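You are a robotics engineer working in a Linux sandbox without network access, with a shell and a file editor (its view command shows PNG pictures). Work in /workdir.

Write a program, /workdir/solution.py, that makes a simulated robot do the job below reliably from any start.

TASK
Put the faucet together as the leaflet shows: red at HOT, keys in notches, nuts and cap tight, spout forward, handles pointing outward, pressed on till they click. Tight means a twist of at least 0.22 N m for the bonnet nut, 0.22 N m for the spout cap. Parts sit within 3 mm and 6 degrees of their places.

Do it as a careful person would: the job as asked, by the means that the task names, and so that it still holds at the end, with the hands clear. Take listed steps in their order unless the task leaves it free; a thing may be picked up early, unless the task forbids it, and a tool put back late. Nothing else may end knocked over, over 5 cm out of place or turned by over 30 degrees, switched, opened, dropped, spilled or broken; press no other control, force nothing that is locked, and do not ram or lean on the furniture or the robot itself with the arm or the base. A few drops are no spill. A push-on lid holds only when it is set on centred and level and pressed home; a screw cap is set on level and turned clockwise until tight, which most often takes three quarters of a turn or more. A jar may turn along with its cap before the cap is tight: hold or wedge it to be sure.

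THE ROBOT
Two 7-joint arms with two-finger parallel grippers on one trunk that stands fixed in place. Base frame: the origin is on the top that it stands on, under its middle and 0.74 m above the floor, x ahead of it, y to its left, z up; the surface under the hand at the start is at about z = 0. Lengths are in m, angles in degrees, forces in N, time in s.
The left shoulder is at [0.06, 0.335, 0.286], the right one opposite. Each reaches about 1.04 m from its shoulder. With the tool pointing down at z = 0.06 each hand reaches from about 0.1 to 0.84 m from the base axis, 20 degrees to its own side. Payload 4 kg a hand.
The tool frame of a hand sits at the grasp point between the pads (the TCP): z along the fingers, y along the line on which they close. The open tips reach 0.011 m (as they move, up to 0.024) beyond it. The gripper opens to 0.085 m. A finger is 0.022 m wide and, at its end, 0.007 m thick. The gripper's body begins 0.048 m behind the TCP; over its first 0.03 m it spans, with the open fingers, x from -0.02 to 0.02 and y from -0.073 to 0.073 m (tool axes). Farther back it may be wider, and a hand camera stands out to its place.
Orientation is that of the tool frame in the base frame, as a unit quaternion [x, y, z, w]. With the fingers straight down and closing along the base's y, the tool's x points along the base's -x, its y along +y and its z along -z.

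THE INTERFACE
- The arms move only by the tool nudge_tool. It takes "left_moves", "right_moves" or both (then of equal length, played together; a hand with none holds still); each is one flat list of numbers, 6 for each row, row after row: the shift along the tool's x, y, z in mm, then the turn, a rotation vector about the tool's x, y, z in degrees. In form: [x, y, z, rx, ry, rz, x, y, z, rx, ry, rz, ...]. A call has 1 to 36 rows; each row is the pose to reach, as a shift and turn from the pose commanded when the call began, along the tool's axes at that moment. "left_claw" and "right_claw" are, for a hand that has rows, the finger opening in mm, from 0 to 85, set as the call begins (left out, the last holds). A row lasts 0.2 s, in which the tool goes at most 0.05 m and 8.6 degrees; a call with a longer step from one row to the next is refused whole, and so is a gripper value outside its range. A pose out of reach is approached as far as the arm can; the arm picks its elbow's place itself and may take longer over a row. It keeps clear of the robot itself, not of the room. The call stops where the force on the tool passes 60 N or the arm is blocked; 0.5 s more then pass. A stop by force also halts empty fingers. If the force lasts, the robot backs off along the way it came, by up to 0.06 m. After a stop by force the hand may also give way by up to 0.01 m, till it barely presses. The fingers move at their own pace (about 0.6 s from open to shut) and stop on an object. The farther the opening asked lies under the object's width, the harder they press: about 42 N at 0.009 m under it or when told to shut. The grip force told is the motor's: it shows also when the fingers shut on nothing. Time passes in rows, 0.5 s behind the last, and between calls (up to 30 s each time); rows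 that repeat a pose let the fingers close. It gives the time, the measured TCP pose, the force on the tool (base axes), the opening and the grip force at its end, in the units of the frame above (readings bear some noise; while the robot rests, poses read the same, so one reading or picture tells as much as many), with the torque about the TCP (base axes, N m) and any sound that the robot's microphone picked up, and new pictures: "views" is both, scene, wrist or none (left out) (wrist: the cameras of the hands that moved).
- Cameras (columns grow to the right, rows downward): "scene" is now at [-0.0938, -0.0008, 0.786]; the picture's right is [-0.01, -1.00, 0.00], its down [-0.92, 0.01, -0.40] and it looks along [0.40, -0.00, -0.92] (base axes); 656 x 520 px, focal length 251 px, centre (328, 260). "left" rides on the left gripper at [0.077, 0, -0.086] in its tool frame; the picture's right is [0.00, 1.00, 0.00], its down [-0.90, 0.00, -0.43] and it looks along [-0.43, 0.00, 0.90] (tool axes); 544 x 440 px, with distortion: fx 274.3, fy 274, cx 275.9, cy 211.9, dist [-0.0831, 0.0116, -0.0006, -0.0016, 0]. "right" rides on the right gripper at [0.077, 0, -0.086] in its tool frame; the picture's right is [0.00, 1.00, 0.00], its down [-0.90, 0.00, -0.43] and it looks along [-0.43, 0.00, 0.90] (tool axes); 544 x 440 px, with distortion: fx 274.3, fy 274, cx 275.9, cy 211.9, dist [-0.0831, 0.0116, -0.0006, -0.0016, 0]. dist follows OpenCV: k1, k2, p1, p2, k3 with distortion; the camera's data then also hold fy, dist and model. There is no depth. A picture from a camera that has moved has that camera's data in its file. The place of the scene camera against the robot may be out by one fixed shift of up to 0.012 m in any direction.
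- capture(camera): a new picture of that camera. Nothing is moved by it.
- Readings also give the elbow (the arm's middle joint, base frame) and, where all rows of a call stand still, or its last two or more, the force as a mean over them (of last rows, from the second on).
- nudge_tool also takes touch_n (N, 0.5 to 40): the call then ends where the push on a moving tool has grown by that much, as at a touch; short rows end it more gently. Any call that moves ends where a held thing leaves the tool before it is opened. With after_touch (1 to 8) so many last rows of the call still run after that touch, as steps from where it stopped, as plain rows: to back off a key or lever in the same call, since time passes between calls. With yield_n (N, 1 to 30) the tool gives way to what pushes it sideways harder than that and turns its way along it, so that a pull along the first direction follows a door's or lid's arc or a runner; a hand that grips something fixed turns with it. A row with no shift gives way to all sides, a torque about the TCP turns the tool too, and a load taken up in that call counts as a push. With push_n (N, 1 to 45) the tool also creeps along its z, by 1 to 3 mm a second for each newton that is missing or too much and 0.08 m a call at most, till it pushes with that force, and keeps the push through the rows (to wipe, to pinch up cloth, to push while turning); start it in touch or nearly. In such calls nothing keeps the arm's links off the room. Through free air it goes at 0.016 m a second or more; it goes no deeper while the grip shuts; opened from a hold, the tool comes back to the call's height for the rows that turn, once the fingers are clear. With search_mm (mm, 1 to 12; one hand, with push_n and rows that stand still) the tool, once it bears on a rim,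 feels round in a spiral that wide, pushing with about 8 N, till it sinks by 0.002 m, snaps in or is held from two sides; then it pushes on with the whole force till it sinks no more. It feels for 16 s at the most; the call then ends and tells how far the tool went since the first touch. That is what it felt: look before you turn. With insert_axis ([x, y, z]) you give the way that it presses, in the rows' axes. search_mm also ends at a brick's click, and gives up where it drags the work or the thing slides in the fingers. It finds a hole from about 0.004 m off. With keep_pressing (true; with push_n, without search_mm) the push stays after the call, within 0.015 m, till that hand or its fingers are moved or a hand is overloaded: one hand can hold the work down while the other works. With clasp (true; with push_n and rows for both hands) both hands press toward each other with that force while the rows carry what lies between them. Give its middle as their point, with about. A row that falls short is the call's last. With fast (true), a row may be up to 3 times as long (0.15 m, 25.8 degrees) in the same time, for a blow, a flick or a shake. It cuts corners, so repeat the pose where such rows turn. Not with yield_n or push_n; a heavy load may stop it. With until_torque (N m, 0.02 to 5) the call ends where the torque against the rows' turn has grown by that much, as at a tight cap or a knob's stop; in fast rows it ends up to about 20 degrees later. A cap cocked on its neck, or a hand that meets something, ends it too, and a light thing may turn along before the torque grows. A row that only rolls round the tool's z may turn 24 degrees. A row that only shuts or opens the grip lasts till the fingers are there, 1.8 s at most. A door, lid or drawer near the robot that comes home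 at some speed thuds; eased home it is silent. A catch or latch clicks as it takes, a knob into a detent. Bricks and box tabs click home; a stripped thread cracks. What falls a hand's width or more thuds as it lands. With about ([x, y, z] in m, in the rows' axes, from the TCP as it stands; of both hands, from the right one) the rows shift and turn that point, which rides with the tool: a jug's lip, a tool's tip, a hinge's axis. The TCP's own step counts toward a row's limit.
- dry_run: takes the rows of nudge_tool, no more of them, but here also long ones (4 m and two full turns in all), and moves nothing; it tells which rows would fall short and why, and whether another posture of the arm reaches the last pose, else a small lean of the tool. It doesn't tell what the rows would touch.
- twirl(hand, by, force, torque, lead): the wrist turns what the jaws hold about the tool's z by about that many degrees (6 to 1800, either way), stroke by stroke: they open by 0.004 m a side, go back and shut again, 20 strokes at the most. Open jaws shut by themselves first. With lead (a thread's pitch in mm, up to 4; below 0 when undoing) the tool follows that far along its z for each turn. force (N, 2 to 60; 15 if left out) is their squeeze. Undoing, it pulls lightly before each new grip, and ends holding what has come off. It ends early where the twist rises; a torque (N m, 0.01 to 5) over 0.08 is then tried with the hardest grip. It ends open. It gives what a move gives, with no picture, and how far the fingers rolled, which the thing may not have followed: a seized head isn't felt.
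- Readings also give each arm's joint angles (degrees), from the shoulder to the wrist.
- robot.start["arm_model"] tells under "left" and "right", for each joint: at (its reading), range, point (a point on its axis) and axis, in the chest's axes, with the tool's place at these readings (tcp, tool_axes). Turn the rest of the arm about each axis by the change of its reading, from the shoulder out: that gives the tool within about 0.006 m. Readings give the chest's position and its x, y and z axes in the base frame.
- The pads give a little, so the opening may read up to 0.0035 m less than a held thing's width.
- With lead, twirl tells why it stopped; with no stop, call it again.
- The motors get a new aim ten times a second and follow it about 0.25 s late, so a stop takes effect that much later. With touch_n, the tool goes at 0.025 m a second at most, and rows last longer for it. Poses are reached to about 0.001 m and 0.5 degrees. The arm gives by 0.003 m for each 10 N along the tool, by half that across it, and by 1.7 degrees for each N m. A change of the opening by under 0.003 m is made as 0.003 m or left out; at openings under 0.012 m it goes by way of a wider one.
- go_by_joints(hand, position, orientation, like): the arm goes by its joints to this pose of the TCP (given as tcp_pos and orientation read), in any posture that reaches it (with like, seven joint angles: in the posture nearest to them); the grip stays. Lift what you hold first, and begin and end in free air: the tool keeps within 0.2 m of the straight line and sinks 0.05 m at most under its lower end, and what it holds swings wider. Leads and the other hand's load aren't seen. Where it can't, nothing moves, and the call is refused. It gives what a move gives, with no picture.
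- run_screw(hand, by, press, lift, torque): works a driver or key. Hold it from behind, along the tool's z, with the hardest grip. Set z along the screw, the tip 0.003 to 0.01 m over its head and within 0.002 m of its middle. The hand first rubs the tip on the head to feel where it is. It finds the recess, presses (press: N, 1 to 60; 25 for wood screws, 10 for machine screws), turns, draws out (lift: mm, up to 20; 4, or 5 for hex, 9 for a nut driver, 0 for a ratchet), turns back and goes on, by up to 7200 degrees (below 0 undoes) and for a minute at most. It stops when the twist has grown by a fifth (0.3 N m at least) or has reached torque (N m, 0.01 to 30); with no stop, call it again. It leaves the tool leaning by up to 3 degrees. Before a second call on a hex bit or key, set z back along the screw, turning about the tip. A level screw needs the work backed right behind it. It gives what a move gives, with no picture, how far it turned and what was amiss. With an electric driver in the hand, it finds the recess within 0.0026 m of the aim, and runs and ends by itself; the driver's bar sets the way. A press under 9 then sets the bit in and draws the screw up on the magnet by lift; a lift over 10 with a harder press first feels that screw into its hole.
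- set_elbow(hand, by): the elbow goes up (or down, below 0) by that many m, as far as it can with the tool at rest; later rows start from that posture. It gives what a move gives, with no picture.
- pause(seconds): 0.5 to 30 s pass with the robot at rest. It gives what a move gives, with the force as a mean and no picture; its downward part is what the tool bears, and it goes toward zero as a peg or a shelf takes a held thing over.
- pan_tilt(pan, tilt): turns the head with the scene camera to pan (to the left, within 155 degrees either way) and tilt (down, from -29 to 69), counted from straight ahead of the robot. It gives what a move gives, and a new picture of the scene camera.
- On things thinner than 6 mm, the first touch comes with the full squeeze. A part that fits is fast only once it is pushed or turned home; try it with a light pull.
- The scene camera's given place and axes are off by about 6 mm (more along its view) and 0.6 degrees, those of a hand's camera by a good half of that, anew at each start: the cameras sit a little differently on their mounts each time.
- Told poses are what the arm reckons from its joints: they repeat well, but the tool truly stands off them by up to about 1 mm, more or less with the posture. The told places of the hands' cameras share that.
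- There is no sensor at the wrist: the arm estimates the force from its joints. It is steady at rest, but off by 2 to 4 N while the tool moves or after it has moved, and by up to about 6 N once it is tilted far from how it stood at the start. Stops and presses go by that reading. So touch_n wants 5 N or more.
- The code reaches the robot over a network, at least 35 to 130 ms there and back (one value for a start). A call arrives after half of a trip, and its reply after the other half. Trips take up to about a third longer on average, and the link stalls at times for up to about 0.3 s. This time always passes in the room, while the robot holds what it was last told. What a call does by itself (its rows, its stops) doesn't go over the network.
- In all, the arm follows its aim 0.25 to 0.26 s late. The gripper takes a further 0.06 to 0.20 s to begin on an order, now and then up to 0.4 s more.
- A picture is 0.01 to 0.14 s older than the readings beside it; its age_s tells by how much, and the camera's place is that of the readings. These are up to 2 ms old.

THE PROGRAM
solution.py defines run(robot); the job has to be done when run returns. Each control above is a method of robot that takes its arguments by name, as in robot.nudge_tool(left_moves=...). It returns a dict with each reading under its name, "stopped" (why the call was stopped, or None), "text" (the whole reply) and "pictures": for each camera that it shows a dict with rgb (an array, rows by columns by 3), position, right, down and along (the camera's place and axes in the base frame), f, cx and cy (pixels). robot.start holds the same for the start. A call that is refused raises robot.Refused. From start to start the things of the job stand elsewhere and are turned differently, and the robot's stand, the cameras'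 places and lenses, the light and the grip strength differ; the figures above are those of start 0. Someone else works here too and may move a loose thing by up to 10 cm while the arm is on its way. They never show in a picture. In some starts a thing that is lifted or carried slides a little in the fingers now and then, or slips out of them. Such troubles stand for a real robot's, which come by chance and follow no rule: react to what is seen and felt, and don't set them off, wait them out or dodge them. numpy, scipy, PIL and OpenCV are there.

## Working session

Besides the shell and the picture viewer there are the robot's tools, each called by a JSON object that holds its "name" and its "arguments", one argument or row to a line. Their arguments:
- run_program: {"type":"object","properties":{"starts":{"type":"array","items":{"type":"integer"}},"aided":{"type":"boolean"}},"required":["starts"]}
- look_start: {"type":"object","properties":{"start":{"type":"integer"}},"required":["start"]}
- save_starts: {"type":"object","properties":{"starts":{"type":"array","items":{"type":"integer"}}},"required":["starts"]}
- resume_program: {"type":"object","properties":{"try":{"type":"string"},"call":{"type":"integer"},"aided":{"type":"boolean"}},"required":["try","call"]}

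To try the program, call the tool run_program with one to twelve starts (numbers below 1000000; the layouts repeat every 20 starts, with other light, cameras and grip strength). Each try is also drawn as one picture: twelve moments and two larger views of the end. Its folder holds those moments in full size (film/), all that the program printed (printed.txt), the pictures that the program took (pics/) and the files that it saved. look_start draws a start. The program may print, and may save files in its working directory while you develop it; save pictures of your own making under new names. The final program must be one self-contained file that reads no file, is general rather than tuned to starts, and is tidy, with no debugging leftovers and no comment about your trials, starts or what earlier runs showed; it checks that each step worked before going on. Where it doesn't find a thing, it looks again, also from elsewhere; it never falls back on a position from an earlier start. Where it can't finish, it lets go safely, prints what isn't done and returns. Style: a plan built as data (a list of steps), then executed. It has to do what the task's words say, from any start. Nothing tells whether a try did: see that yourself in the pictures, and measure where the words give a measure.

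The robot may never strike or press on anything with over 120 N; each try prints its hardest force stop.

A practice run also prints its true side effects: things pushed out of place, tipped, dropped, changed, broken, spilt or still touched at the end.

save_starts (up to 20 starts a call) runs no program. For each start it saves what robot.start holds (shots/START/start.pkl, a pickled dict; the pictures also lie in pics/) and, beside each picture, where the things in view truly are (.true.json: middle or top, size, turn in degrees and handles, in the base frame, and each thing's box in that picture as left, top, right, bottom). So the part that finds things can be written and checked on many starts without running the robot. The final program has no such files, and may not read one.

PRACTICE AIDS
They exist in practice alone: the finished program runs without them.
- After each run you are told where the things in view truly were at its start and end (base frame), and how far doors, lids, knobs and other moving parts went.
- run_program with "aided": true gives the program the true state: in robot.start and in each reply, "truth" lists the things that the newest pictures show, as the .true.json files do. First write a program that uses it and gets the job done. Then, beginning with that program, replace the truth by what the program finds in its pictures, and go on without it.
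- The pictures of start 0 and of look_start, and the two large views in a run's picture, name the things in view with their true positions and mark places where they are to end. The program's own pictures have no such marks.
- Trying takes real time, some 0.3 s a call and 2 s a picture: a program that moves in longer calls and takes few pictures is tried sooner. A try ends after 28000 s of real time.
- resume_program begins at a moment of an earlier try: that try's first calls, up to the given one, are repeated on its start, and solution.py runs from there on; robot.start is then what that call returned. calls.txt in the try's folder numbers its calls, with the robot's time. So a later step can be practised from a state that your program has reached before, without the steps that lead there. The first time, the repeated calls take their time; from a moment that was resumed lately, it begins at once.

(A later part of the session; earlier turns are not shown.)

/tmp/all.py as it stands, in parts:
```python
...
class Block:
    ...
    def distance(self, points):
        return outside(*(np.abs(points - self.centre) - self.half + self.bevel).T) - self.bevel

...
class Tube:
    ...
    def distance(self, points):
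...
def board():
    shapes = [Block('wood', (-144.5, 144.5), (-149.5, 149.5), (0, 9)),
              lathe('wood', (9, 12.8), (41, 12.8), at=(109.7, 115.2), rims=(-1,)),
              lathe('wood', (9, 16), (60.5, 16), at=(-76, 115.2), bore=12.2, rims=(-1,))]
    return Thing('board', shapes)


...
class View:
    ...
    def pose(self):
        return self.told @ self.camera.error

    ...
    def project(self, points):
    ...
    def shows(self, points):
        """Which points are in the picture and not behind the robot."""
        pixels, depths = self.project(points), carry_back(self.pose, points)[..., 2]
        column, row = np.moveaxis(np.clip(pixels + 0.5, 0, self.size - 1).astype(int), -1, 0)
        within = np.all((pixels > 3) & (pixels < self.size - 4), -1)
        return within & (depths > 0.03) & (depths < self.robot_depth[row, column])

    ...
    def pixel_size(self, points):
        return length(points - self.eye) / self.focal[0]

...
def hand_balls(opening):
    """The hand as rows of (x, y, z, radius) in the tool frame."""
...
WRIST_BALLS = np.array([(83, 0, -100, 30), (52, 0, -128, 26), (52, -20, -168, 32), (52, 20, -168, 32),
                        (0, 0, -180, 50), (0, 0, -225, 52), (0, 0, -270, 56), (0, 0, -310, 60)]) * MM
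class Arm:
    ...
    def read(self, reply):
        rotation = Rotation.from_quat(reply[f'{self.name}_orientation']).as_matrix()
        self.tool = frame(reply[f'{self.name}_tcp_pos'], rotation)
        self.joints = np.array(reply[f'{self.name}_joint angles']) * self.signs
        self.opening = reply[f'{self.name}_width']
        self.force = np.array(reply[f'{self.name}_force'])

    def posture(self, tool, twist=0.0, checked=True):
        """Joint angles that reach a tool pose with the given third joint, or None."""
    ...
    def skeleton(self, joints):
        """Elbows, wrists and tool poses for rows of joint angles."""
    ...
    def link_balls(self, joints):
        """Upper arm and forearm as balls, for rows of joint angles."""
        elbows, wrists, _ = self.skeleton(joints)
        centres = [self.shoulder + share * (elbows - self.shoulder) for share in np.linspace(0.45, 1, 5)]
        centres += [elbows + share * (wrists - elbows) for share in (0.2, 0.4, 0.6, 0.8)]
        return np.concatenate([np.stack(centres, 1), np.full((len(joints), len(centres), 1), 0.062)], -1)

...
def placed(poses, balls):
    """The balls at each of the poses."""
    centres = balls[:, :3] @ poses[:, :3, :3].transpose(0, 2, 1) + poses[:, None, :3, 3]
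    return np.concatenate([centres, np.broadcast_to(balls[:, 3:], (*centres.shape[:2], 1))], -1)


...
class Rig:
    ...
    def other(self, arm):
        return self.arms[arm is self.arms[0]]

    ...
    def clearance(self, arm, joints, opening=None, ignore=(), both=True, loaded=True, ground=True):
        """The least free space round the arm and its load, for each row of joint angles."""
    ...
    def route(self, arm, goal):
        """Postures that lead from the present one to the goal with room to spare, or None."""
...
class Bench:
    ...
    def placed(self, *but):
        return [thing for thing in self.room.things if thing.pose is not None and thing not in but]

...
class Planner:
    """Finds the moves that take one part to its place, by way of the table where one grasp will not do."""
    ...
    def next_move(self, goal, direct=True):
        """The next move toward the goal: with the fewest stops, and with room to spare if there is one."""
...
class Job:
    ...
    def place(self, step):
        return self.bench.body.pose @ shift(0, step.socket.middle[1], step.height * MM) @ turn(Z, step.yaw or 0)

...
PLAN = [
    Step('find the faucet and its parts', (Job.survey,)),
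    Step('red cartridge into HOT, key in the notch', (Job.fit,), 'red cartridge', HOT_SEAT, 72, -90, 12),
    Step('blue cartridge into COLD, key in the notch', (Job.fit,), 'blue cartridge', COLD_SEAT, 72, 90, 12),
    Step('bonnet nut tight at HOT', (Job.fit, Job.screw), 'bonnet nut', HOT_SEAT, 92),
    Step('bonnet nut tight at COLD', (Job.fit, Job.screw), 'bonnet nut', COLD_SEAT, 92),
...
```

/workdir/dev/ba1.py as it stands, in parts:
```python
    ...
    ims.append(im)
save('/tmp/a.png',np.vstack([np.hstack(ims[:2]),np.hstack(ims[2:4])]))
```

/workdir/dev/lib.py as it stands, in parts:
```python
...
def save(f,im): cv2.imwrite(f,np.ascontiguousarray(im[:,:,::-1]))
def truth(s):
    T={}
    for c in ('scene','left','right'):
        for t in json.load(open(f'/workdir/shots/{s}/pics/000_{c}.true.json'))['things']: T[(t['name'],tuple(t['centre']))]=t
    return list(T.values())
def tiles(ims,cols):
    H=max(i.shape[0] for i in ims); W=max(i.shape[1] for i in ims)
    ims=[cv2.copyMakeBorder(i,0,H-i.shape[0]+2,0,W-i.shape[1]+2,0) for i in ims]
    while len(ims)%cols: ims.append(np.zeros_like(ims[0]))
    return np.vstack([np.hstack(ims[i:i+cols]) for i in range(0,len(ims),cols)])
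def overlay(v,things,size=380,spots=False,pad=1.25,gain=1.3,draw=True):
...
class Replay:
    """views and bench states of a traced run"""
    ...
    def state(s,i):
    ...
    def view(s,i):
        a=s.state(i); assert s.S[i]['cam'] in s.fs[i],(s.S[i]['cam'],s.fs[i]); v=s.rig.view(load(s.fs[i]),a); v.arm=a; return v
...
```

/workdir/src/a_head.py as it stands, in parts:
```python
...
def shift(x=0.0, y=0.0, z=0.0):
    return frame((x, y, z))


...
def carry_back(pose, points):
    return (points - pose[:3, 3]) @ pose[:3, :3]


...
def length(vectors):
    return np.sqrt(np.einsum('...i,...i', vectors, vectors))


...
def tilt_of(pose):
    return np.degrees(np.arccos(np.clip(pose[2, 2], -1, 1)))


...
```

```bash
cd /workdir; ls runs; nproc; free -g; cat runs/016_start0/trace.txt | cut -c1-200 | tail -80
```

```text
002_start5
003_start5
004_start5
005_start5
006_start5
007_start5
008_start5
009_start5
010_start5
011_start0
011_start13
012_start21
012_start23
012_start24
012_start26
012_start27
012_start28
012_start29
012_start30
012_start32
012_start34
012_start36
012_start38
013_start2
013_start5
014_start10
014_start11
014_start12
014_start6
014_start7
014_start8
015_start0
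015_start1
016_start0
016_start12
016_start14
016_start16
016_start3
016_start4
016_start6
016_start9
2
               total        used        free      shared  buff/cache   available
Mem:               3           0           3           0           0           3
Swap:              0           0           0
   0.0 #0 FIND THE FAUCET AND ITS PARTS [wall 1 cpu 1 rss 110]
  99.6 #26   found; missing [] 1 views
  99.6 #26 RED CARTRIDGE INTO HOT, KEY IN THE NOTCH [wall 319 cpu 74 rss 374]
 119.3 #30   inspect red cartridge v12 v13 0.77 at [ 165.  -232.2   -0.7] tilt 0  err[-3.   2.8 -1.5] tilt 0/0 yaw 0.5
 119.3 #30   move left final cost 3.3 lean 0>0 open 34
 125.5 #33   confirm v14 0.81 err[-2.9  2.3 -1.5] tilt 0/0 yaw 0.5
 130.8 #36   closed 10.0/10.0
 137.4 #40   grip v15 0.43 z 117.5 moved [-0.5  0.2 -0.   0.  -0.1  0. ] err[-2.   3.1 -1.3] tilt 0/0 yaw -0.1
 137.4 #40   socket [-0.3 -0.9  0. ] 0.76 err[-1.6  0.8 -0. ] tilt 0/0 yaw -0.2
 141.7 #42   lowered -0.6
 159.3 #53   inspect red cartridge v16 v17 v18 v19 0.72 at [ 350.2 -158.    72.3] tilt 0 NOKEY err[-0.8  3.  -0.5] tilt 0/0 yaw 0.9
 159.3 #53 BLUE CARTRIDGE INTO COLD, KEY IN THE NOTCH [wall 418 cpu 82 rss 374]
 179.4 #59   inspect blue cartridge v20 v21 0.74 at [190.4 121.1   9.6] tilt 0  err[-2.6  0.1 -0.2] tilt 0/0 yaw 1.2
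 179.4 #59   move right final cost 3.4 lean 0>0 open 34
 190.6 #62   confirm v22 0.83 err[-2.8  1.4 -0.2] tilt 0/0 yaw 1.2
 195.8 #65   closed 10.0/10.0
 209.7 #70   grip v23 0.57 z 117.4 moved [ 0.3 -1.1  0.   0.1  0.   0.6] err[-0.8 -2.6 -0.4] tilt 0/0 yaw 1.0
 209.7 #70   socket [-1.4 -0.   0. ] 0.77 err[-1.3  0.4  0.3] tilt 0/0 yaw 0.7
 214.2 #72     nudge_tool stopped in row 11 (right hand): touch   [1.3, -0.2, 1.6]
 214.2 #72   lowered 0.3
 225.5 #79   inspect blue cartridge v24 v25 0.72 at [ 350.4 -361.2   71.8] tilt 0  err[-0.6 -2.3 -1. ] tilt 0/0 yaw 0.9
 225.5 #79 BONNET NUT TIGHT AT HOT [wall 533 cpu 87 rss 374]
 234.9 #84   inspect bonnet nut v26 v27 0.74 at [323.2  64.7   8.8] tilt 0  err[ 0.2 -0.3 -0.2] tilt 0/0
 234.9 #84   move right final cost 3.3 lean 0>0 open 62
 245.3 #87   confirm v28 0.78 err[-1.5  1.  -0.1] tilt 0/0
 250.8 #90   closed 39.3/38.5
 255.9 #93     go_by_joints stopped (right hand): the held thing left the tool; the commanded pose  
 255.9 #93 SETBACK the right arm was stopped: stopped (right hand): the held thing left the tool; the commanded pose is now the measured one
 274.9 #102   found; missing [] 1 views
 282.9 #106 SETBACK the bonnet nut is not where it was
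 301.3 #113   found; missing [] 1 views
 312.6 #118 SETBACK the bonnet nut is not where it was
 329.2 #124   found; missing [] 1 views
 339.2 #128   inspect bonnet nut v42 v43 0.68 at [369.1 -68.3  27.4] tilt 152  err[ 3.3  3.8 -0.2] tilt 152/165
 339.2 #128   move left to [ 210.4 -144.    19.7] tilt 90 cost 7.2 lean 17>45 open 62
 356.2 #134   confirm v44 0.41 err[ 1.7  2.8 -0.2] tilt 152/165
 361.6 #137   closed 39.5/38.5
 378.4 #142   grip v45 0.49 z 40.8 moved [ -6.2   0.3   6.2   0.  -11.5  -0. ] err[-2.2 -0.4 -7.6] tilt 102/103
 395.9 #151   inspect bonnet nut v46 v47 0.58 at [ 205.9 -140.1   19.8] tilt 90  err[-1.8  0.7  0.8] tilt 90/90
 395.9 #151   move left to [ 200. -150.    0.] tilt 0 cost 11.3 lean 52>45 open 46
 399.5 #152 SETBACK no free way for the left arm
 417.8 #160   found; missing [] 1 views
 425.7 #165   inspect bonnet nut v51 v52 0.57 at [ 205.9 -139.9   19.2] tilt 90  err[-1.8  0.8  0.2] tilt 90/90
 425.7 #165   move left to [ 210.4 -144.    19.7] tilt 90 cost 4.5 lean 0>0 open 62
 437.1 #168   confirm v53 0.73 err[-1.6  0.4  0.2] tilt 90/90
 442.8 #171   closed 38.5/38.5
 446.2 #174   grip v54 0.63 z 50.0 moved [ 0.2 -0.3 -0.3  0.   0.5  0. ] err[-0.7  0.6 -0.1] tilt 90/90
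 466.1 #183   inspect bonnet nut v55 v56 0.57 at [ 207.8 -139.3   20.2] tilt 90  err[-1.7  1.8  0.2] tilt 90/90
 466.1 #183   move left to [ 200. -150.    0.] tilt 0 cost 8.7 lean 47>45 open 62
 469.1 #184 SETBACK no free way for the left arm
 487.6 #192   found; missing [] 1 views
 495.5 #197   inspect bonnet nut v60 v61 0.59 at [ 207.7 -139.3   19.8] tilt 90  err[-1.8  1.9 -0.2] tilt 90/90
 495.5 #197   move left to [ 200. -150.    0.] tilt 0 cost 8.7 lean 47>45 open 62
 499.2 #198 SETBACK no free way for the left arm
 517.2 #206   found; missing [] 1 views
 525.1 #211   inspect bonnet nut v65 v66 0.60 at [ 207.9 -139.5   20.2] tilt 90  err[-1.6  1.7  0.2] tilt 90/90
 525.1 #211   move left to [ 200. -150.    0.] tilt 0 cost 8.7 lean 47>45 open 62
 528.3 #212 SETBACK no free way for the left arm
 528.3 #212 HANDS CLEAR [wall 1029 cpu 146 rss 374]
 533.5 #214 END wall 1035 cpu 146 {'go_by_joints': [93.0, 480.0, 415.0], 'pan_tilt': [7.0, 16.0, 8.0], 'capture': [60.0, 94.0, 0.0], 'nudge_tool': [54.0, 158.0, 111.0]}
```

```bash
cd /workdir && cat > /tmp/t40.py <<'EOF'
exec(open('/workdir/dev/lib.py').read())
R=Replay('016_start0'); a=R.state(56); b=R.b
part=min([p for p in b.parts if p.name=='bonnet nut'],key=lambda p:length(p.pose[:3,3]-(0.2078,-.139,.02)))
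print(part.pose, a.name, a.joints)
job=R.job; step=PLAN[3]
P=Planner(b,part); t=time.time(); m=P.next_move(job.place(step)); print(time.time()-t, m.arm.name, m.pick.backed_off, m.pick.lifted, m.place.lifted)
arm=m.arm; rig=R.rig
print('other',rig.other(arm).joints,'walls',b.room.walls)
print(rig.clearance(arm,np.array([arm.joints,m.pick.backed_off]),m.pick.opening), rig.clearance(arm,np.array([m.pick.backed_off]),m.pick.opening,both=False))
arm.opening=m.pick.opening
print(rig.route(arm,m.pick.backed_off))
j=m.pick.backed_off[None]
balls=np.concatenate([placed(arm.skeleton(j)[2],np.vstack([hand_balls(arm.opening),WRIST_BALLS])),arm.link_balls(j)],1)[0]
for th in b.room.things:
    if th.pose is not None: 
        g=th.distance(carry_back(th.pose,balls[:,:3]))-balls[:,3]; print(th.name,(g.min()*1000).round(1),g.argmin(),len(g))
EOF
python3 /tmp/t40.py
```

```text
[[ 0.48  0.13 -0.87  0.21]
 [-0.84 -0.22 -0.5  -0.14]
 [-0.26  0.97  0.    0.02]
 [ 0.    0.    0.    1.  ]] left [-71.2  47.1  -0.8  72.5  -2.5  75.  -10.6]
1.6771912574768066 left [-89.7   60.44 -25.    78.75  58.44  86.87   7.97] [-85.83  59.44 -25.    82.78  60.74  83.99   7.68] [ -85.6    54.91  -25.     96.84   69.84   72.79 -151.84]
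other [ -0.7 -12.   -1.4  45.    1.1 110.1  61.6] walls [array([ 1.  , -0.  , -0.  ,  0.64]), array([0.  , 1.  , 0.  , 0.44])]
[0.05 0.02] [0.02]
None
robot 22.5 64 79
faucet body 106.4 28 79
board 88.3 0 79
leaflet 273.3 28 79
spout 302.8 70 79
red handle 312.2 0 79
blue handle 241.9 24 79
red cartridge 157.6 28 79
blue cartridge 226.0 52 79
spout cap 186.0 0 79
bonnet nut 40.2 3 79
bonnet nut 282.8 0 79
bearing ring 83.9 0 79
diverter 111.2 24 79
easel 281.3 28 79
```

```bash
cd /workdir && for d in runs/016_*; do echo "== $d  closed: $(grep -c closed $d/trace.txt)"; grep -E "SETBACK|END" $d/trace.txt | cut -c1-130; done
```

```text
== runs/016_start0  closed: 5
 255.9 #93 SETBACK the right arm was stopped: stopped (right hand): the held thing left the tool; the commanded pose is now the me
 282.9 #106 SETBACK the bonnet nut is not where it was
 312.6 #118 SETBACK the bonnet nut is not where it was
 399.5 #152 SETBACK no free way for the left arm
 469.1 #184 SETBACK no free way for the left arm
 499.2 #198 SETBACK no free way for the left arm
 528.3 #212 SETBACK no free way for the left arm
 533.5 #214 END wall 1035 cpu 146 {'go_by_joints': [93.0, 480.0, 415.0], 'pan_tilt': [7.0, 16.0, 8.0], 'capture': [60.0, 94.0, 0.0
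== runs/016_start12  closed: 16
 248.5 #87 SETBACK the faucet body has moved
 365.6 #167 SETBACK the blue cartridge does not go on
1324.5 #562 SETBACK the red handle does not go on
1456.0 #627 SETBACK the blue handle did not come along
1500.6 #648 SETBACK the right arm was stopped: stopped (right hand): the held thing left the tool; the commanded pose is now the m
1544.7 #669 SETBACK the right arm was stopped: stopped (right hand): the held thing left the tool; the commanded pose is now the m
1642.3 #720 END wall 3161 cpu 214 {'go_by_joints': [171.0, 814.0, 682.0], 'pan_tilt': [7.0, 16.0, 8.0], 'capture': [190.0, 279.0, 
== runs/016_start14  closed: 15
 190.2 #65 SETBACK the right arm was stopped: stopped (right hand): the held thing left the tool; the commanded pose is now the me
 255.2 #85 SETBACK the right arm was stopped: stopped (right hand): the held thing left the tool; the commanded pose is now the me
 442.0 #166 SETBACK the fingers missed the bonnet nut
1132.0 #368 SETBACK the right arm was stopped: stopped (right hand): the held thing left the tool; the commanded pose is now the m
1302.2 #459 END wall 2437 cpu 167 {'go_by_joints': [149.0, 788.0, 625.0], 'pan_tilt': [5.0, 12.0, 5.0], 'capture': [116.0, 168.0, 
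== runs/016_start16  closed: 14
 218.3 #91 SETBACK the red cartridge does not go on
 396.7 #177 SETBACK the red cartridge does not go on
1212.3 #478 SETBACK the left arm was stopped: stopped (left hand): the held thing left the tool; the commanded pose is now the mea
1371.0 #520 SETBACK the blue handle is not in sight
1585.8 #564 SETBACK the blue handle is not in sight
1753.9 #602 SETBACK the blue handle is not in sight
1924.0 #639 SETBACK the blue handle is not in sight
1960.2 #650 SETBACK no free way for the right arm
1960.2 #650 SETBACK no free way for the right arm
1960.2 #650 SETBACK no free way for the right arm
1971.7 #653 SETBACK no free way for the right arm
1971.7 #653 SETBACK no free way for the right arm
1971.7 #653 SETBACK no free way for the right arm
1971.7 #653 SETBACK no free way for the right arm
1971.7 #653 SETBACK no free way for the right arm
1971.7 #653 SETBACK no free way for the right arm
1971.7 #653 SETBACK no free way for the right arm
1971.7 #653 SETBACK no free way for the right arm
1971.7 #653 SETBACK no free way for the right arm
1971.7 #653 SETBACK no free way for the right arm
1971.7 #653 SETBACK no free way for the right arm
1971.7 #653 SETBACK no free way for the right arm
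1971.7 #653 SETBACK no free way for the right arm
1971.7 #653 SETBACK no free way for the right arm
1971.7 #653 SETBACK no free way for the right arm
1971.7 #653 SETBACK no free way for the right arm
1993.5 #658 SETBACK no free way for the right arm
1993.5 #658 SETBACK no free way for the right arm
1993.5 #658 SETBACK no free way for the right arm
1993.5 #658 SETBACK no free way for the right arm
2006.7 #660 SETBACK no free way for the left arm
2006.7 #660 SETBACK no free way for the left arm
2006.7 #660 SETBACK no free way for the left arm
2006.7 #660 SETBACK no free way for the left arm
2006.7 #660 SETBACK no free way for the right arm
2006.7 #660 SETBACK no free way for the right arm
2006.7 #660 SETBACK no free way for the right arm
2006.7 #660 SETBACK no free way for the right arm
2155.4 #686 SETBACK the blue handle is not in sight
2235.6 #705 SETBACK no free way for the right arm
2349.8 #727 SETBACK the blue handle is not in sight
2353.2 #728 END wall 4252 cpu 772 {'go_by_joints': [277.0, 1793.0, 1644.0], 'pan_tilt': [9.0, 20.0, 9.0], 'capture': [220.0, 292.0
== runs/016_start3  closed: 1
 217.0 #66 SETBACK the left hand met something on its way to the blue cartridge
 273.6 #83 SETBACK the left hand met something on its way to the blue cartridge
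 333.3 #103 SETBACK the fingers missed the blue cartridge
 390.4 #120 SETBACK the left hand met something on its way to the blue cartridge
 442.8 #138 SETBACK the left hand met something on its way to the blue cartridge
 485.9 #156 SETBACK the left hand met something on its way to the blue cartridge
 540.9 #176 SETBACK the right hand met something on its way to the blue cartridge
 546.4 #178 END wall 1067 cpu 184 {'go_by_joints': [75.0, 412.0, 390.0], 'pan_tilt': [7.0, 16.0, 8.0], 'capture': [50.0, 80.0, 0.0
== runs/016_start4  closed: 10
1043.7 #380 END wall 2059 cpu 119 {'go_by_joints': [115.0, 567.0, 456.0], 'pan_tilt': [1.0, 2.0, 1.0], 'capture': [101.0, 146.0, 0
== runs/016_start6  closed: 12
 234.5 #100 SETBACK the red cartridge does not go on
1097.2 #361 SETBACK the red handle is not where it was
1257.2 #438 END wall 2347 cpu 140 {'go_by_joints': [145.0, 690.0, 567.0], 'pan_tilt': [3.0, 8.0, 3.0], 'capture': [108.0, 165.0, 0
== runs/016_start9  closed: 14
 261.8 #88 SETBACK the left arm was stopped: stopped (left hand): the held thing left the tool; the commanded pose is now the meas
 424.4 #160 SETBACK the right arm was stopped: stopped (right hand): the held thing left the tool; the commanded pose is now the m
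1225.2 #417 END wall 2322 cpu 170 {'go_by_joints': [142.0, 722.0, 592.0], 'pan_tilt': [3.0, 6.0, 3.0], 'capture': [105.0, 161.0, 0
```

```bash
cd /workdir && ls runs/016_start16 runs/016_start16/film | head -40; sed -n '/BLUE HANDLE/,$p' runs/016_start16/trace.txt | head -20 | cut -c1-200
```

```text
runs/016_start16:
calls.txt
film
film.png
pics
printed.txt
solution.py
trace.txt
views.pkl

runs/016_start16/film:
00_0s.png
01_57s.png
02_141s.png
03_210s.png
04_342s.png
05_513s.png
06_924s.png
07_1218s.png
08_1456s.png
09_1680s.png
10_2036s.png
11_2353s.png
1186.2 #464 BLUE HANDLE CLICKED ON AT COLD, OUTWARD [wall 2289 cpu 144 rss 329]
1195.8 #470   inspect blue handle v124 v125 0.66 at [540.9 463.    9.8] tilt 0  err[0.9 0.3 1. ] tilt 0/0 yaw -2.7
1195.8 #470   move left final cost 3.7 lean 0>0 open 37
1202.7 #473   confirm v126 0.65 err[1.3 0.4 1.1] tilt 0/0 yaw -2.8
1207.7 #476   closed 13.2/12.7
1212.3 #478     go_by_joints stopped (left hand): the held thing left the tool; the commanded pose   
1212.3 #478 SETBACK the left arm was stopped: stopped (left hand): the held thing left the tool; the commanded pose is now the measured one
1371.0 #520   found; missing ['blue handle'] 1 views
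1371.0 #520 SETBACK the blue handle is not in sight
1585.8 #564   found; missing ['blue handle'] 1 views
1585.8 #564 SETBACK the blue handle is not in sight
1753.9 #602   found; missing ['blue handle'] 1 views
1753.9 #602 SETBACK the blue handle is not in sight
1924.0 #639   found; missing ['blue handle'] 1 views
1924.0 #639 SETBACK the blue handle is not in sight
1960.2 #650 SETBACK no free way for the right arm
1960.2 #650 SETBACK no free way for the right arm
1960.2 #650 SETBACK no free way for the right arm
1971.7 #653 SETBACK no free way for the right arm
1971.7 #653 SETBACK no free way for the right arm
```

```bash
cd /workdir && cat > /tmp/t41.py <<'EOF'
exec(open('/workdir/dev/lib.py').read())
R=Replay('016_start16')
c=np.array([.512,.437,.051]); ims=[]
for i in range(126,145):
    v=R.view(i)
    if v.shows(c):
        uv=v.project(c); w=0.16/v.pixel_size(c); s=380/w
        im=cv2.warpAffine(v.rgb,np.array([[s,0,190-s*uv[0]],[0,s,190-s*uv[1]]]),(380,380),flags=cv2.INTER_CUBIC)
        cv2.putText(im,f'{i} {v.pixel_size(c)*1000:.1f}',(3,14),0,.5,(255,255,0)); ims.append(im)
save('/tmp/a.png',tiles(ims[:12],4))
print([t for t in R.S[128]['truth'].get('cold handle',[])])
EOF
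python3 /tmp/t41.py
```

```text
[{'name': 'cold handle', 'centre': [0.512, 0.437, 0.051], 'size': [0.09, 0.036, 0.034], 'yaw': 105.0, 'tilt': 102, 'foot_top_z': [0.003, 0.098]}]
```

View /tmp/a.png

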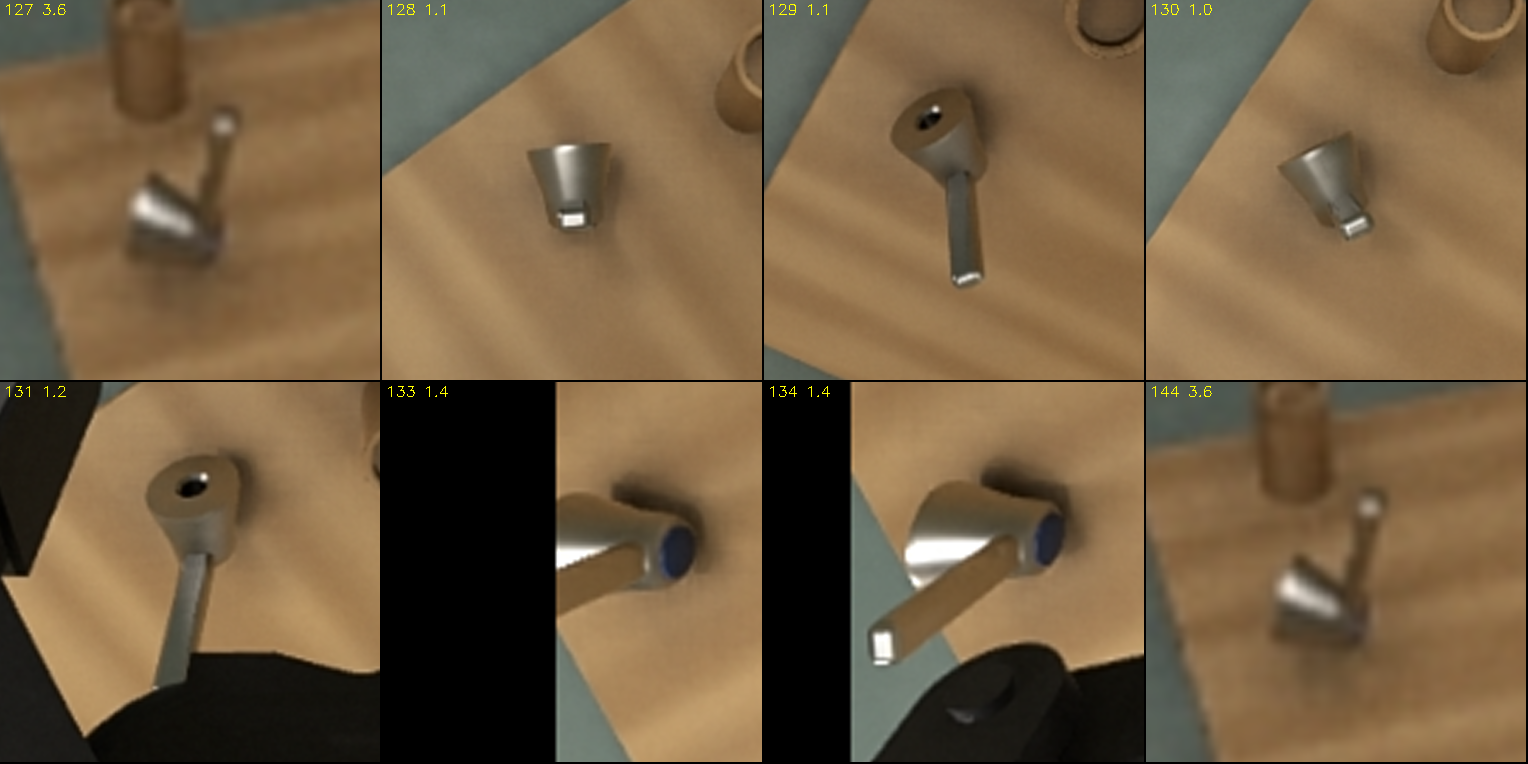

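```bash
cd /workdir && awk '$1>400 && $1<520' runs/016_start14/trace.txt | cut -c1-190; echo; awk '$1>1050 && $1<1200' runs/016_start6/trace.txt | cut -c1-190; echo;  sed -n '/BLUE CART/,$p' runs/016_start3/trace.txt | cut -c1-190
```

```text
 402.5 #144   grip v40 0.59 z 117.9 moved [-0.2  0.4 -0.   0.1 -0.  -0.1] err[ 0.4 -2.7 -0.9] tilt 0/0 yaw -0.1
 402.5 #144   socket [-0.   0.2  0. ] 0.76 err[0.5 0.4 0. ] tilt 0/0 yaw 0.1
 406.9 #146   lowered -0.3
 418.8 #153   inspect blue cartridge v41 v42 0.70 at [ 350.5 -310.6   72.5] tilt 0  err[ 0.6 -1.6 -0.3] tilt 0/0 yaw 1.0
 418.8 #153 BONNET NUT TIGHT AT HOT [wall 810 cpu 110 rss 350]
 428.9 #158   inspect bonnet nut v43 v44 0.76 at [395.2  92.8   9.2] tilt 0  err[ 0.2 -0.2  0.2] tilt 0/0
 428.9 #158   move right final cost 3.4 lean 0>0 open 62
 433.6 #161   confirm v45 0.66 err[ 0.2 -0.   0.3] tilt 0/0
 442.0 #166 SETBACK the fingers missed the bonnet nut
 459.5 #172   found; missing [] 1 views
 470.5 #176   inspect bonnet nut v49 v50 0.73 at [365.7  17.7  10. ] tilt 0  err[-0.3 -0.3  1. ] tilt 0/0
 470.5 #176   move left final cost 3.2 lean 0>0 open 62
 476.9 #179   confirm v51 0.74 err[ 0.3 -0.7  1.1] tilt 0/0
 482.1 #182   closed 38.7/38.5
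 487.3 #186   grip v52 0.59 z 157.0 moved [-0.5 -0.1  0.2  0.   0.2 -0. ] err[ 0.1 -0.5  1. ] tilt 0/0
 487.3 #186   socket [-0.5 -0.4  0. ] 0.73 err[-0.5 -0.2  0.7] tilt 0/0 yaw -0.4
 492.7 #188   lowered 0.7
 503.1 #195   inspect bonnet nut v53 v54 0.66 at [ 349.9 -108.8   93.4] tilt 0  err[-0.1  0.2  1.4] tilt 0/0
 507.5 #198   confirm v55 0.57 err[-0.2  0.5  1.4] tilt 0/0

1067.4 #346     twirl the twist at the wrist rose to the torque asked for  250.0
1069.0 #347 SPOUT FORWARD [wall 2028 cpu 121 rss 366]
1075.1 #352   inspect spout v86 v87 0.55 at [ 204.1 -148.2   78.8] tilt 0  err[-0.9  0.9 -2.6] tilt 0/0 yaw 0.5
1075.1 #352 RED HANDLE CLICKED ON AT HOT, OUTWARD [wall 2040 cpu 122 rss 366]
1097.2 #361 SETBACK the red handle is not where it was
1113.9 #367   found; missing [] 1 views
1122.5 #371   inspect red handle v95 v96 0.61 at [509.3 126.7   8.6] tilt 0  err[-0.7  0.3 -0.1] tilt 0/0 yaw -0.4
1122.5 #371   move right final cost 3.3 lean 0>0 open 37
1139.6 #377   confirm v97 0.69 err[-0.1  0.3 -0.1] tilt 0/0 yaw -0.8
1144.6 #380   closed 12.9/12.7
1151.8 #383   grip v98 0.49 z 153.6 moved [-0.6 -0.5 -0.1 -0.  -0.1 -0.1] err[ 0.5 -0.  -0.2] tilt 0/0 yaw 0.3
1151.8 #383   socket [ 0.3 -0.2  0. ] 0.83 err[ 0.   1.1 -1.5] tilt 0/0 yaw -0.1
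1156.0 #385     nudge_tool stopped in row 10 (right hand): touch   [-1.2, 1.3, 2.9]
1156.0 #386   grip v99 0.52 z 114.7 moved [-0.2  0.1 -0.   0.  -0.   0. ] err[ 0.1 -0.4 -0.1] tilt 0/0 yaw -0.2
1156.0 #386   lowered 1.5
1166.4 #393   inspect red handle v100 v101 0.66 at [276.8 -75.9 113.2] tilt 0  err[-0.3 -0.2 -1.5] tilt 0/0 yaw -0.3
1171.7 #396   confirm v102 0.71 err[-0.2 -0.4 -1.4] tilt 0/0 yaw -0.5
1178.3 #399     nudge_tool None snap  [-3.8, -1.7, 19.1]
1180.1 #400 BLUE HANDLE CLICKED ON AT COLD, OUTWARD [wall 2216 cpu 136 rss 366]
1186.7 #405   inspect blue handle v103 v104 0.66 at [408.4 196.4   8. ] tilt 0  err[ 1.3 -0.2 -0.8] tilt 0/0 yaw 0.1
1186.7 #405   move left final cost 5.7 lean 20>20 open 37

 179.2 #55 BLUE CARTRIDGE INTO COLD, KEY IN THE NOTCH [wall 464 cpu 91 rss 384]
 185.3 #59   inspect blue cartridge v18 v19 0.66 at [428.4  48.6   7.4] tilt 71  err[ 2.2 -0.9 -1.6] tilt 71/71 yaw -22.6
 185.3 #59   move left to [256.1 -44.9   9.7] tilt 90 cost 6.3 lean 11>20 open 44
 211.2 #63   confirm v20 0.77 err[ 3.5 -0.1 -1.7] tilt 71/71 yaw -22.4
 217.0 #66 SETBACK the left hand met something on its way to the blue cartridge
 232.5 #73   found; missing [] 1 views
 245.3 #77   inspect blue cartridge v24 v25 0.66 at [429.6  49.1   7.6] tilt 71  err[ 3.5 -0.4 -1.5] tilt 71/71 yaw -33.3
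 245.3 #77   move left to [256.1 -44.9   9.7] tilt 90 cost 5.8 lean 8>20 open 44
 267.3 #80   confirm v26 0.75 err[ 3.7 -0.1 -1.5] tilt 71/71 yaw -32.5
 271.9 #82     nudge_tool stopped in row 12 (left hand): touchc   [-1.6, -0.7, 1.5]
 273.6 #83 SETBACK the left hand met something on its way to the blue cartridge
 291.2 #91   found; missing [] 1 views
 303.8 #95   inspect blue cartridge v30 v31 0.66 at [429.3  49.    7.8] tilt 71  err[ 3.2 -0.4 -1.3] tilt 71/71 yaw -28.8
 303.8 #95   move left to [256.1 -44.9   9.7] tilt 90 cost 5.7 lean 3>20 open 44
 324.6 #98   confirm v32 0.77 err[ 3.6  0.2 -1.3] tilt 71/71 yaw -28.8
 333.3 #103 SETBACK the fingers missed the blue cartridge
 350.6 #110   found; missing [] 1 views
 363.6 #114   inspect blue cartridge v36 v37 0.67 at [434.9  49.3   7.3] tilt 71  err[ 2.9 -0.2 -1.7] tilt 71/71 yaw -29.1
 363.6 #114   move left to [256.1 -44.9   9.7] tilt 90 cost 6.0 lean 19>0 open 44
 384.1 #117   confirm v38 0.72 err[ 2.7 -0.8 -1.8] tilt 71/71 yaw -29.0
 388.6 #119     nudge_tool stopped in row 12 (left hand): touchc   [-0.7, -0.1, 0.7]
 390.4 #120 SETBACK the left hand met something on its way to the blue cartridge
 408.1 #128   found; missing [] 1 views
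 420.9 #132   inspect blue cartridge v42 v43 0.66 at [435.   49.    7.4] tilt 71  err[ 2.9 -0.4 -1.5] tilt 71/71 yaw -29.1
 420.9 #132   move left to [256.1 -44.9   9.7] tilt 90 cost 6.0 lean 20>0 open 44
 436.4 #135   confirm v44 0.77 err[ 2.4 -0.4 -1.6] tilt 71/71 yaw -29.0
 440.9 #137     nudge_tool stopped in row 12 (left hand): touchc   [-2.2, 0.7, 2.6]
 442.8 #138 SETBACK the left hand met something on its way to the blue cartridge
 460.1 #146   found; missing [] 1 views
 467.9 #150   inspect blue cartridge v48 v49 0.65 at [434.6  49.4   7. ] tilt 71  err[ 2.5 -0.1 -2.1] tilt 71/71 yaw -22.2
 467.9 #150   move left to [214.9 -33.9   9.7] tilt 90 cost 6.7 lean 10>20 open 44
 479.6 #153   confirm v50 0.81 err[ 2.2 -0.  -2.1] tilt 71/71 yaw -22.2
 484.2 #155     nudge_tool stopped in row 12 (left hand): touchc   [-0.5, 0.3, 1.0]
 485.9 #156 SETBACK the left hand met something on its way to the blue cartridge
 502.1 #163   found; missing [] 1 views
 509.8 #167   inspect blue cartridge v54 v55 0.66 at [434.8  48.8   7.7] tilt 71  err[ 2.6 -0.7 -1.3] tilt 71/71 yaw -35.3
 509.8 #167   move right to [256.1 -44.9   9.7] tilt 90 cost 5.9 lean 20>0 open 44
 534.7 #173   confirm v56 0.78 err[ 1.9  0.  -1.4] tilt 71/71 yaw -35.2
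 539.1 #175     nudge_tool stopped in row 12 (right hand): touch   [-0.6, -1.4, 2.1]
 540.9 #176 SETBACK the right hand met something on its way to the blue cartridge
 540.9 #176 HANDS CLEAR [wall 1061 cpu 184 rss 384]
 546.4 #178 END wall 1067 cpu 184 {'go_by_joints': [75.0, 412.0, 390.0], 'pan_tilt': [7.0, 16.0, 8.0], 'capture': [50.0, 80.0, 0.0], 'nudge_tool': [46.0, 221.0, 148.0]}
```

```bash
cd /workdir && cat > /tmp/t42.py <<'EOF'
exec(open('/workdir/dev/lib.py').read())
R=Replay('016_start3'); ims=[]
for i in (18,19,20,24,25,26,32,56):
    v=R.view(i); R.state(20); p=R.part('blue c'); 
    if i in(56,): R.state(56)
    v.camera.error=v.camera.error
    ims.append(overlay(v,[p,R.b.board],380,pad=1.9))
save('/tmp/a.png',tiles(ims,4))
R.state(20); print(R.b.board.pose, p.pose, R.S[20]['truth'].get('faucet parts board'), R.S[20]['truth'].get('blue cartridge'))
print([t['name'] for t in sum(R.S[20]['truth'].values(),[])])
print([t for t in truth(3) if 'board' in t['name'] or 'blue c' in t['name']])
EOF
python3 /tmp/t42.py; sed -n 62,68p runs/016_start3/calls.txt | cut -c1-300
```

```text
[[ 1.    0.    0.    0.34]
 [-0.    1.    0.    0.2 ]
 [ 0.    0.    1.    0.  ]
 [ 0.    0.    0.    1.  ]] [[-0.9  -0.44 -0.01  0.43]
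 [ 0.15 -0.3  -0.94  0.05]
 [ 0.42 -0.85  0.33  0.01]
 [ 0.    0.    0.    1.  ]] [{'name': 'faucet parts board', 'centre': [0.335, 0.2, 0.031], 'size': [0.3, 0.29, 0.061], 'yaw': -90.0, 'tilt': 0, 'foot_top_z': [0.0, 0.061]}] [{'name': 'blue cartridge', 'centre': [0.426, 0.021, 0.019], 'size': [0.023, 0.02, 0.062], 'yaw': 176.0, 'tilt': 71, 'foot_top_z': [-0.002, 0.04]}]
['red cartridge', 'blue cartridge', 'diverter valve', 'bearing ring', 'spout', 'bonnet nut', 'bonnet nut', 'hot handle', 'cold handle', 'spout cap', 'leaflet', 'faucet body', 'faucet parts board']
[{'name': 'blue cartridge', 'centre': [0.426, 0.021, 0.019], 'size': [0.023, 0.02, 0.062], 'yaw': 176.0, 'tilt': 71, 'foot_top_z': [-0.002, 0.04], 'box': [281, 171, 325, 188]}, {'name': 'faucet parts board', 'centre': [0.335, 0.2, 0.031], 'size': [0.3, 0.29, 0.061], 'yaw': -90.0, 'tilt': 0, 'foot_top_z': [0.0, 0.061], 'box': [315, -19, 569, 212]}]
62 211.2 s go_by_joints
63 211.4 s capture
64 212.3 s nudge_tool
65 215.4 s nudge_tool
66 217.0 s nudge_tool
67 220.6 s go_by_joints
68 221.7 s pan_tilt
```

View /tmp/a.png

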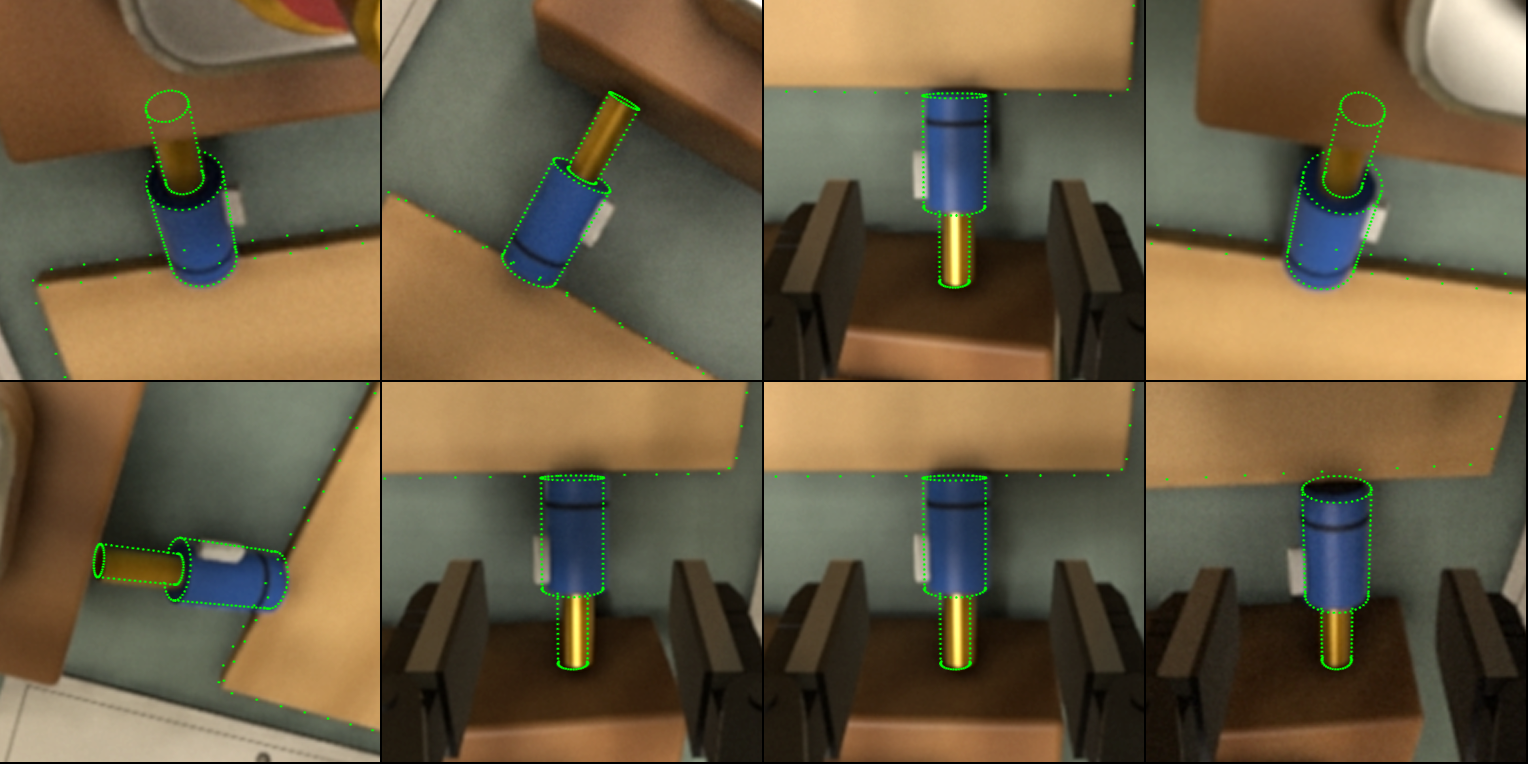

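```bash
cd /workdir && cat >> /tmp/t40.py <<'EOF'
goal=m.pick.backed_off; start=arm.joints
path=np.linspace(start,goal,25); print(rig.clearance(arm,path)*1000)
for rise in (.06,.15):
    via=arm.posture(shift(z=rise)@arm.skeleton(goal[None])[2][0],goal[2]); print(via)
    if via is not None: print(rig.clearance(arm,np.linspace(start,via,20))*1000, rig.clearance(arm,np.linspace(via,goal,10))*1000)
EOF
python3 /tmp/t40.py | tail -8
```

```text
bearing ring 83.9 0 79
diverter 111.2 24 79
easel 281.3 28 79
[ 47.08  47.13  47.19  47.27  47.01  46.15  34.29  21.72   9.85  -1.1  -10.82 -18.88 -24.72 -27.92 -28.81 -27.37 -23.72 -18.1  -10.82  -2.21   7.45   8.64  10.61  13.91  18.46]
[-89.74  54.53 -25.    78.09  55.87  90.56  12.73]
[ 47.08  47.11  47.15  47.2   47.25  38.63  24.93  12.02  -0.2  -10.54 -18.44 -23.3  -24.65 -22.38 -16.76  -8.32   2.3    9.19  12.57  17.76] [17.76 17.52 17.35 17.27 17.27 17.35 17.51 17.74 18.06 18.46]
[-89.97  47.06 -25.    74.08  53.25  97.54  20.92]
[ 47.08  47.08  47.08  47.08  47.08  44.15  29.87  16.47   4.27  -6.35 -14.88 -20.77 -23.53 -22.89 -18.92 -12.02  -2.73   7.53  11.33  16.7 ] [16.7  14.24 13.52 12.69 12.37 12.57 13.27 14.49 16.22 18.46]
```

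```bash
cd /workdir && cat > /tmp/t43.py <<'EOF'
exec(open('/workdir/dev/lib.py').read())
R=Replay('016_start0'); ims=[]
for i in (30,31,32,33,34,35,42,43,44,46,47,53):
    v=R.view(i); R.state(44 if i<45 else 53); p=[p for p in R.b.parts if p.name=='bonnet nut']; c=(.37,-.07,.03) if i<45 else (.2,-.14,.02)
    p=min([q for q in p if q.pose is not None],key=lambda q:length(q.centre-c))
    im=overlay(v,[p],380,pad=1.7,draw=i in(42,46)); cv2.putText(im,str(i),(3,14),0,.5,(255,255,0)); ims.append(im)
save('/tmp/a.png',tiles(ims,4))
print(R.S[42]['truth']['bonnet nut'])
for i in range(29,43): R.state(i); print(i,R.S[i]['cam'],[None if p.pose is None else (p.centre*1000).round(0).tolist()+[round(tilt_of(p.pose))] for p in R.b.parts if p.name=='bonnet nut'])
EOF
python3 /tmp/t43.py
```

```text
[{'name': 'bonnet nut', 'centre': [0.377, 0.074, 0.021], 'size': [0.038, 0.038, 0.024], 'yaw': -170.0, 'tilt': 0, 'foot_top_z': [0.009, 0.033]}, {'name': 'bonnet nut', 'centre': [0.368, -0.067, 0.017], 'size': [0.038, 0.038, 0.024], 'yaw': -72.0, 'tilt': 165, 'foot_top_z': [-0.001, 0.035]}]
29 scene [None, [377.0, 75.0, 21.0, 0]]
30 right [None, [377.0, 75.0, 21.0, 0]]
31 right [None, [377.0, 75.0, 21.0, 0]]
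32 right [[368.0, -67.0, 12.0, 0], [377.0, 75.0, 21.0, 0]]
33 right [[368.0, -67.0, 12.0, 0], [377.0, 75.0, 21.0, 0]]
34 scene [None, [377.0, 75.0, 21.0, 0]]
35 right [None, [377.0, 75.0, 21.0, 0]]
36 right [None, [377.0, 75.0, 21.0, 0]]
37 right [[368.0, -68.0, 12.0, 180], [377.0, 75.0, 21.0, 0]]
38 right [[368.0, -68.0, 12.0, 180], [377.0, 75.0, 21.0, 0]]
39 scene [None, [377.0, 75.0, 21.0, 0]]
40 right [None, [377.0, 75.0, 21.0, 0]]
41 right [None, [377.0, 75.0, 21.0, 0]]
42 right [[369.0, -68.0, 12.0, 180], [377.0, 75.0, 21.0, 0]]
```

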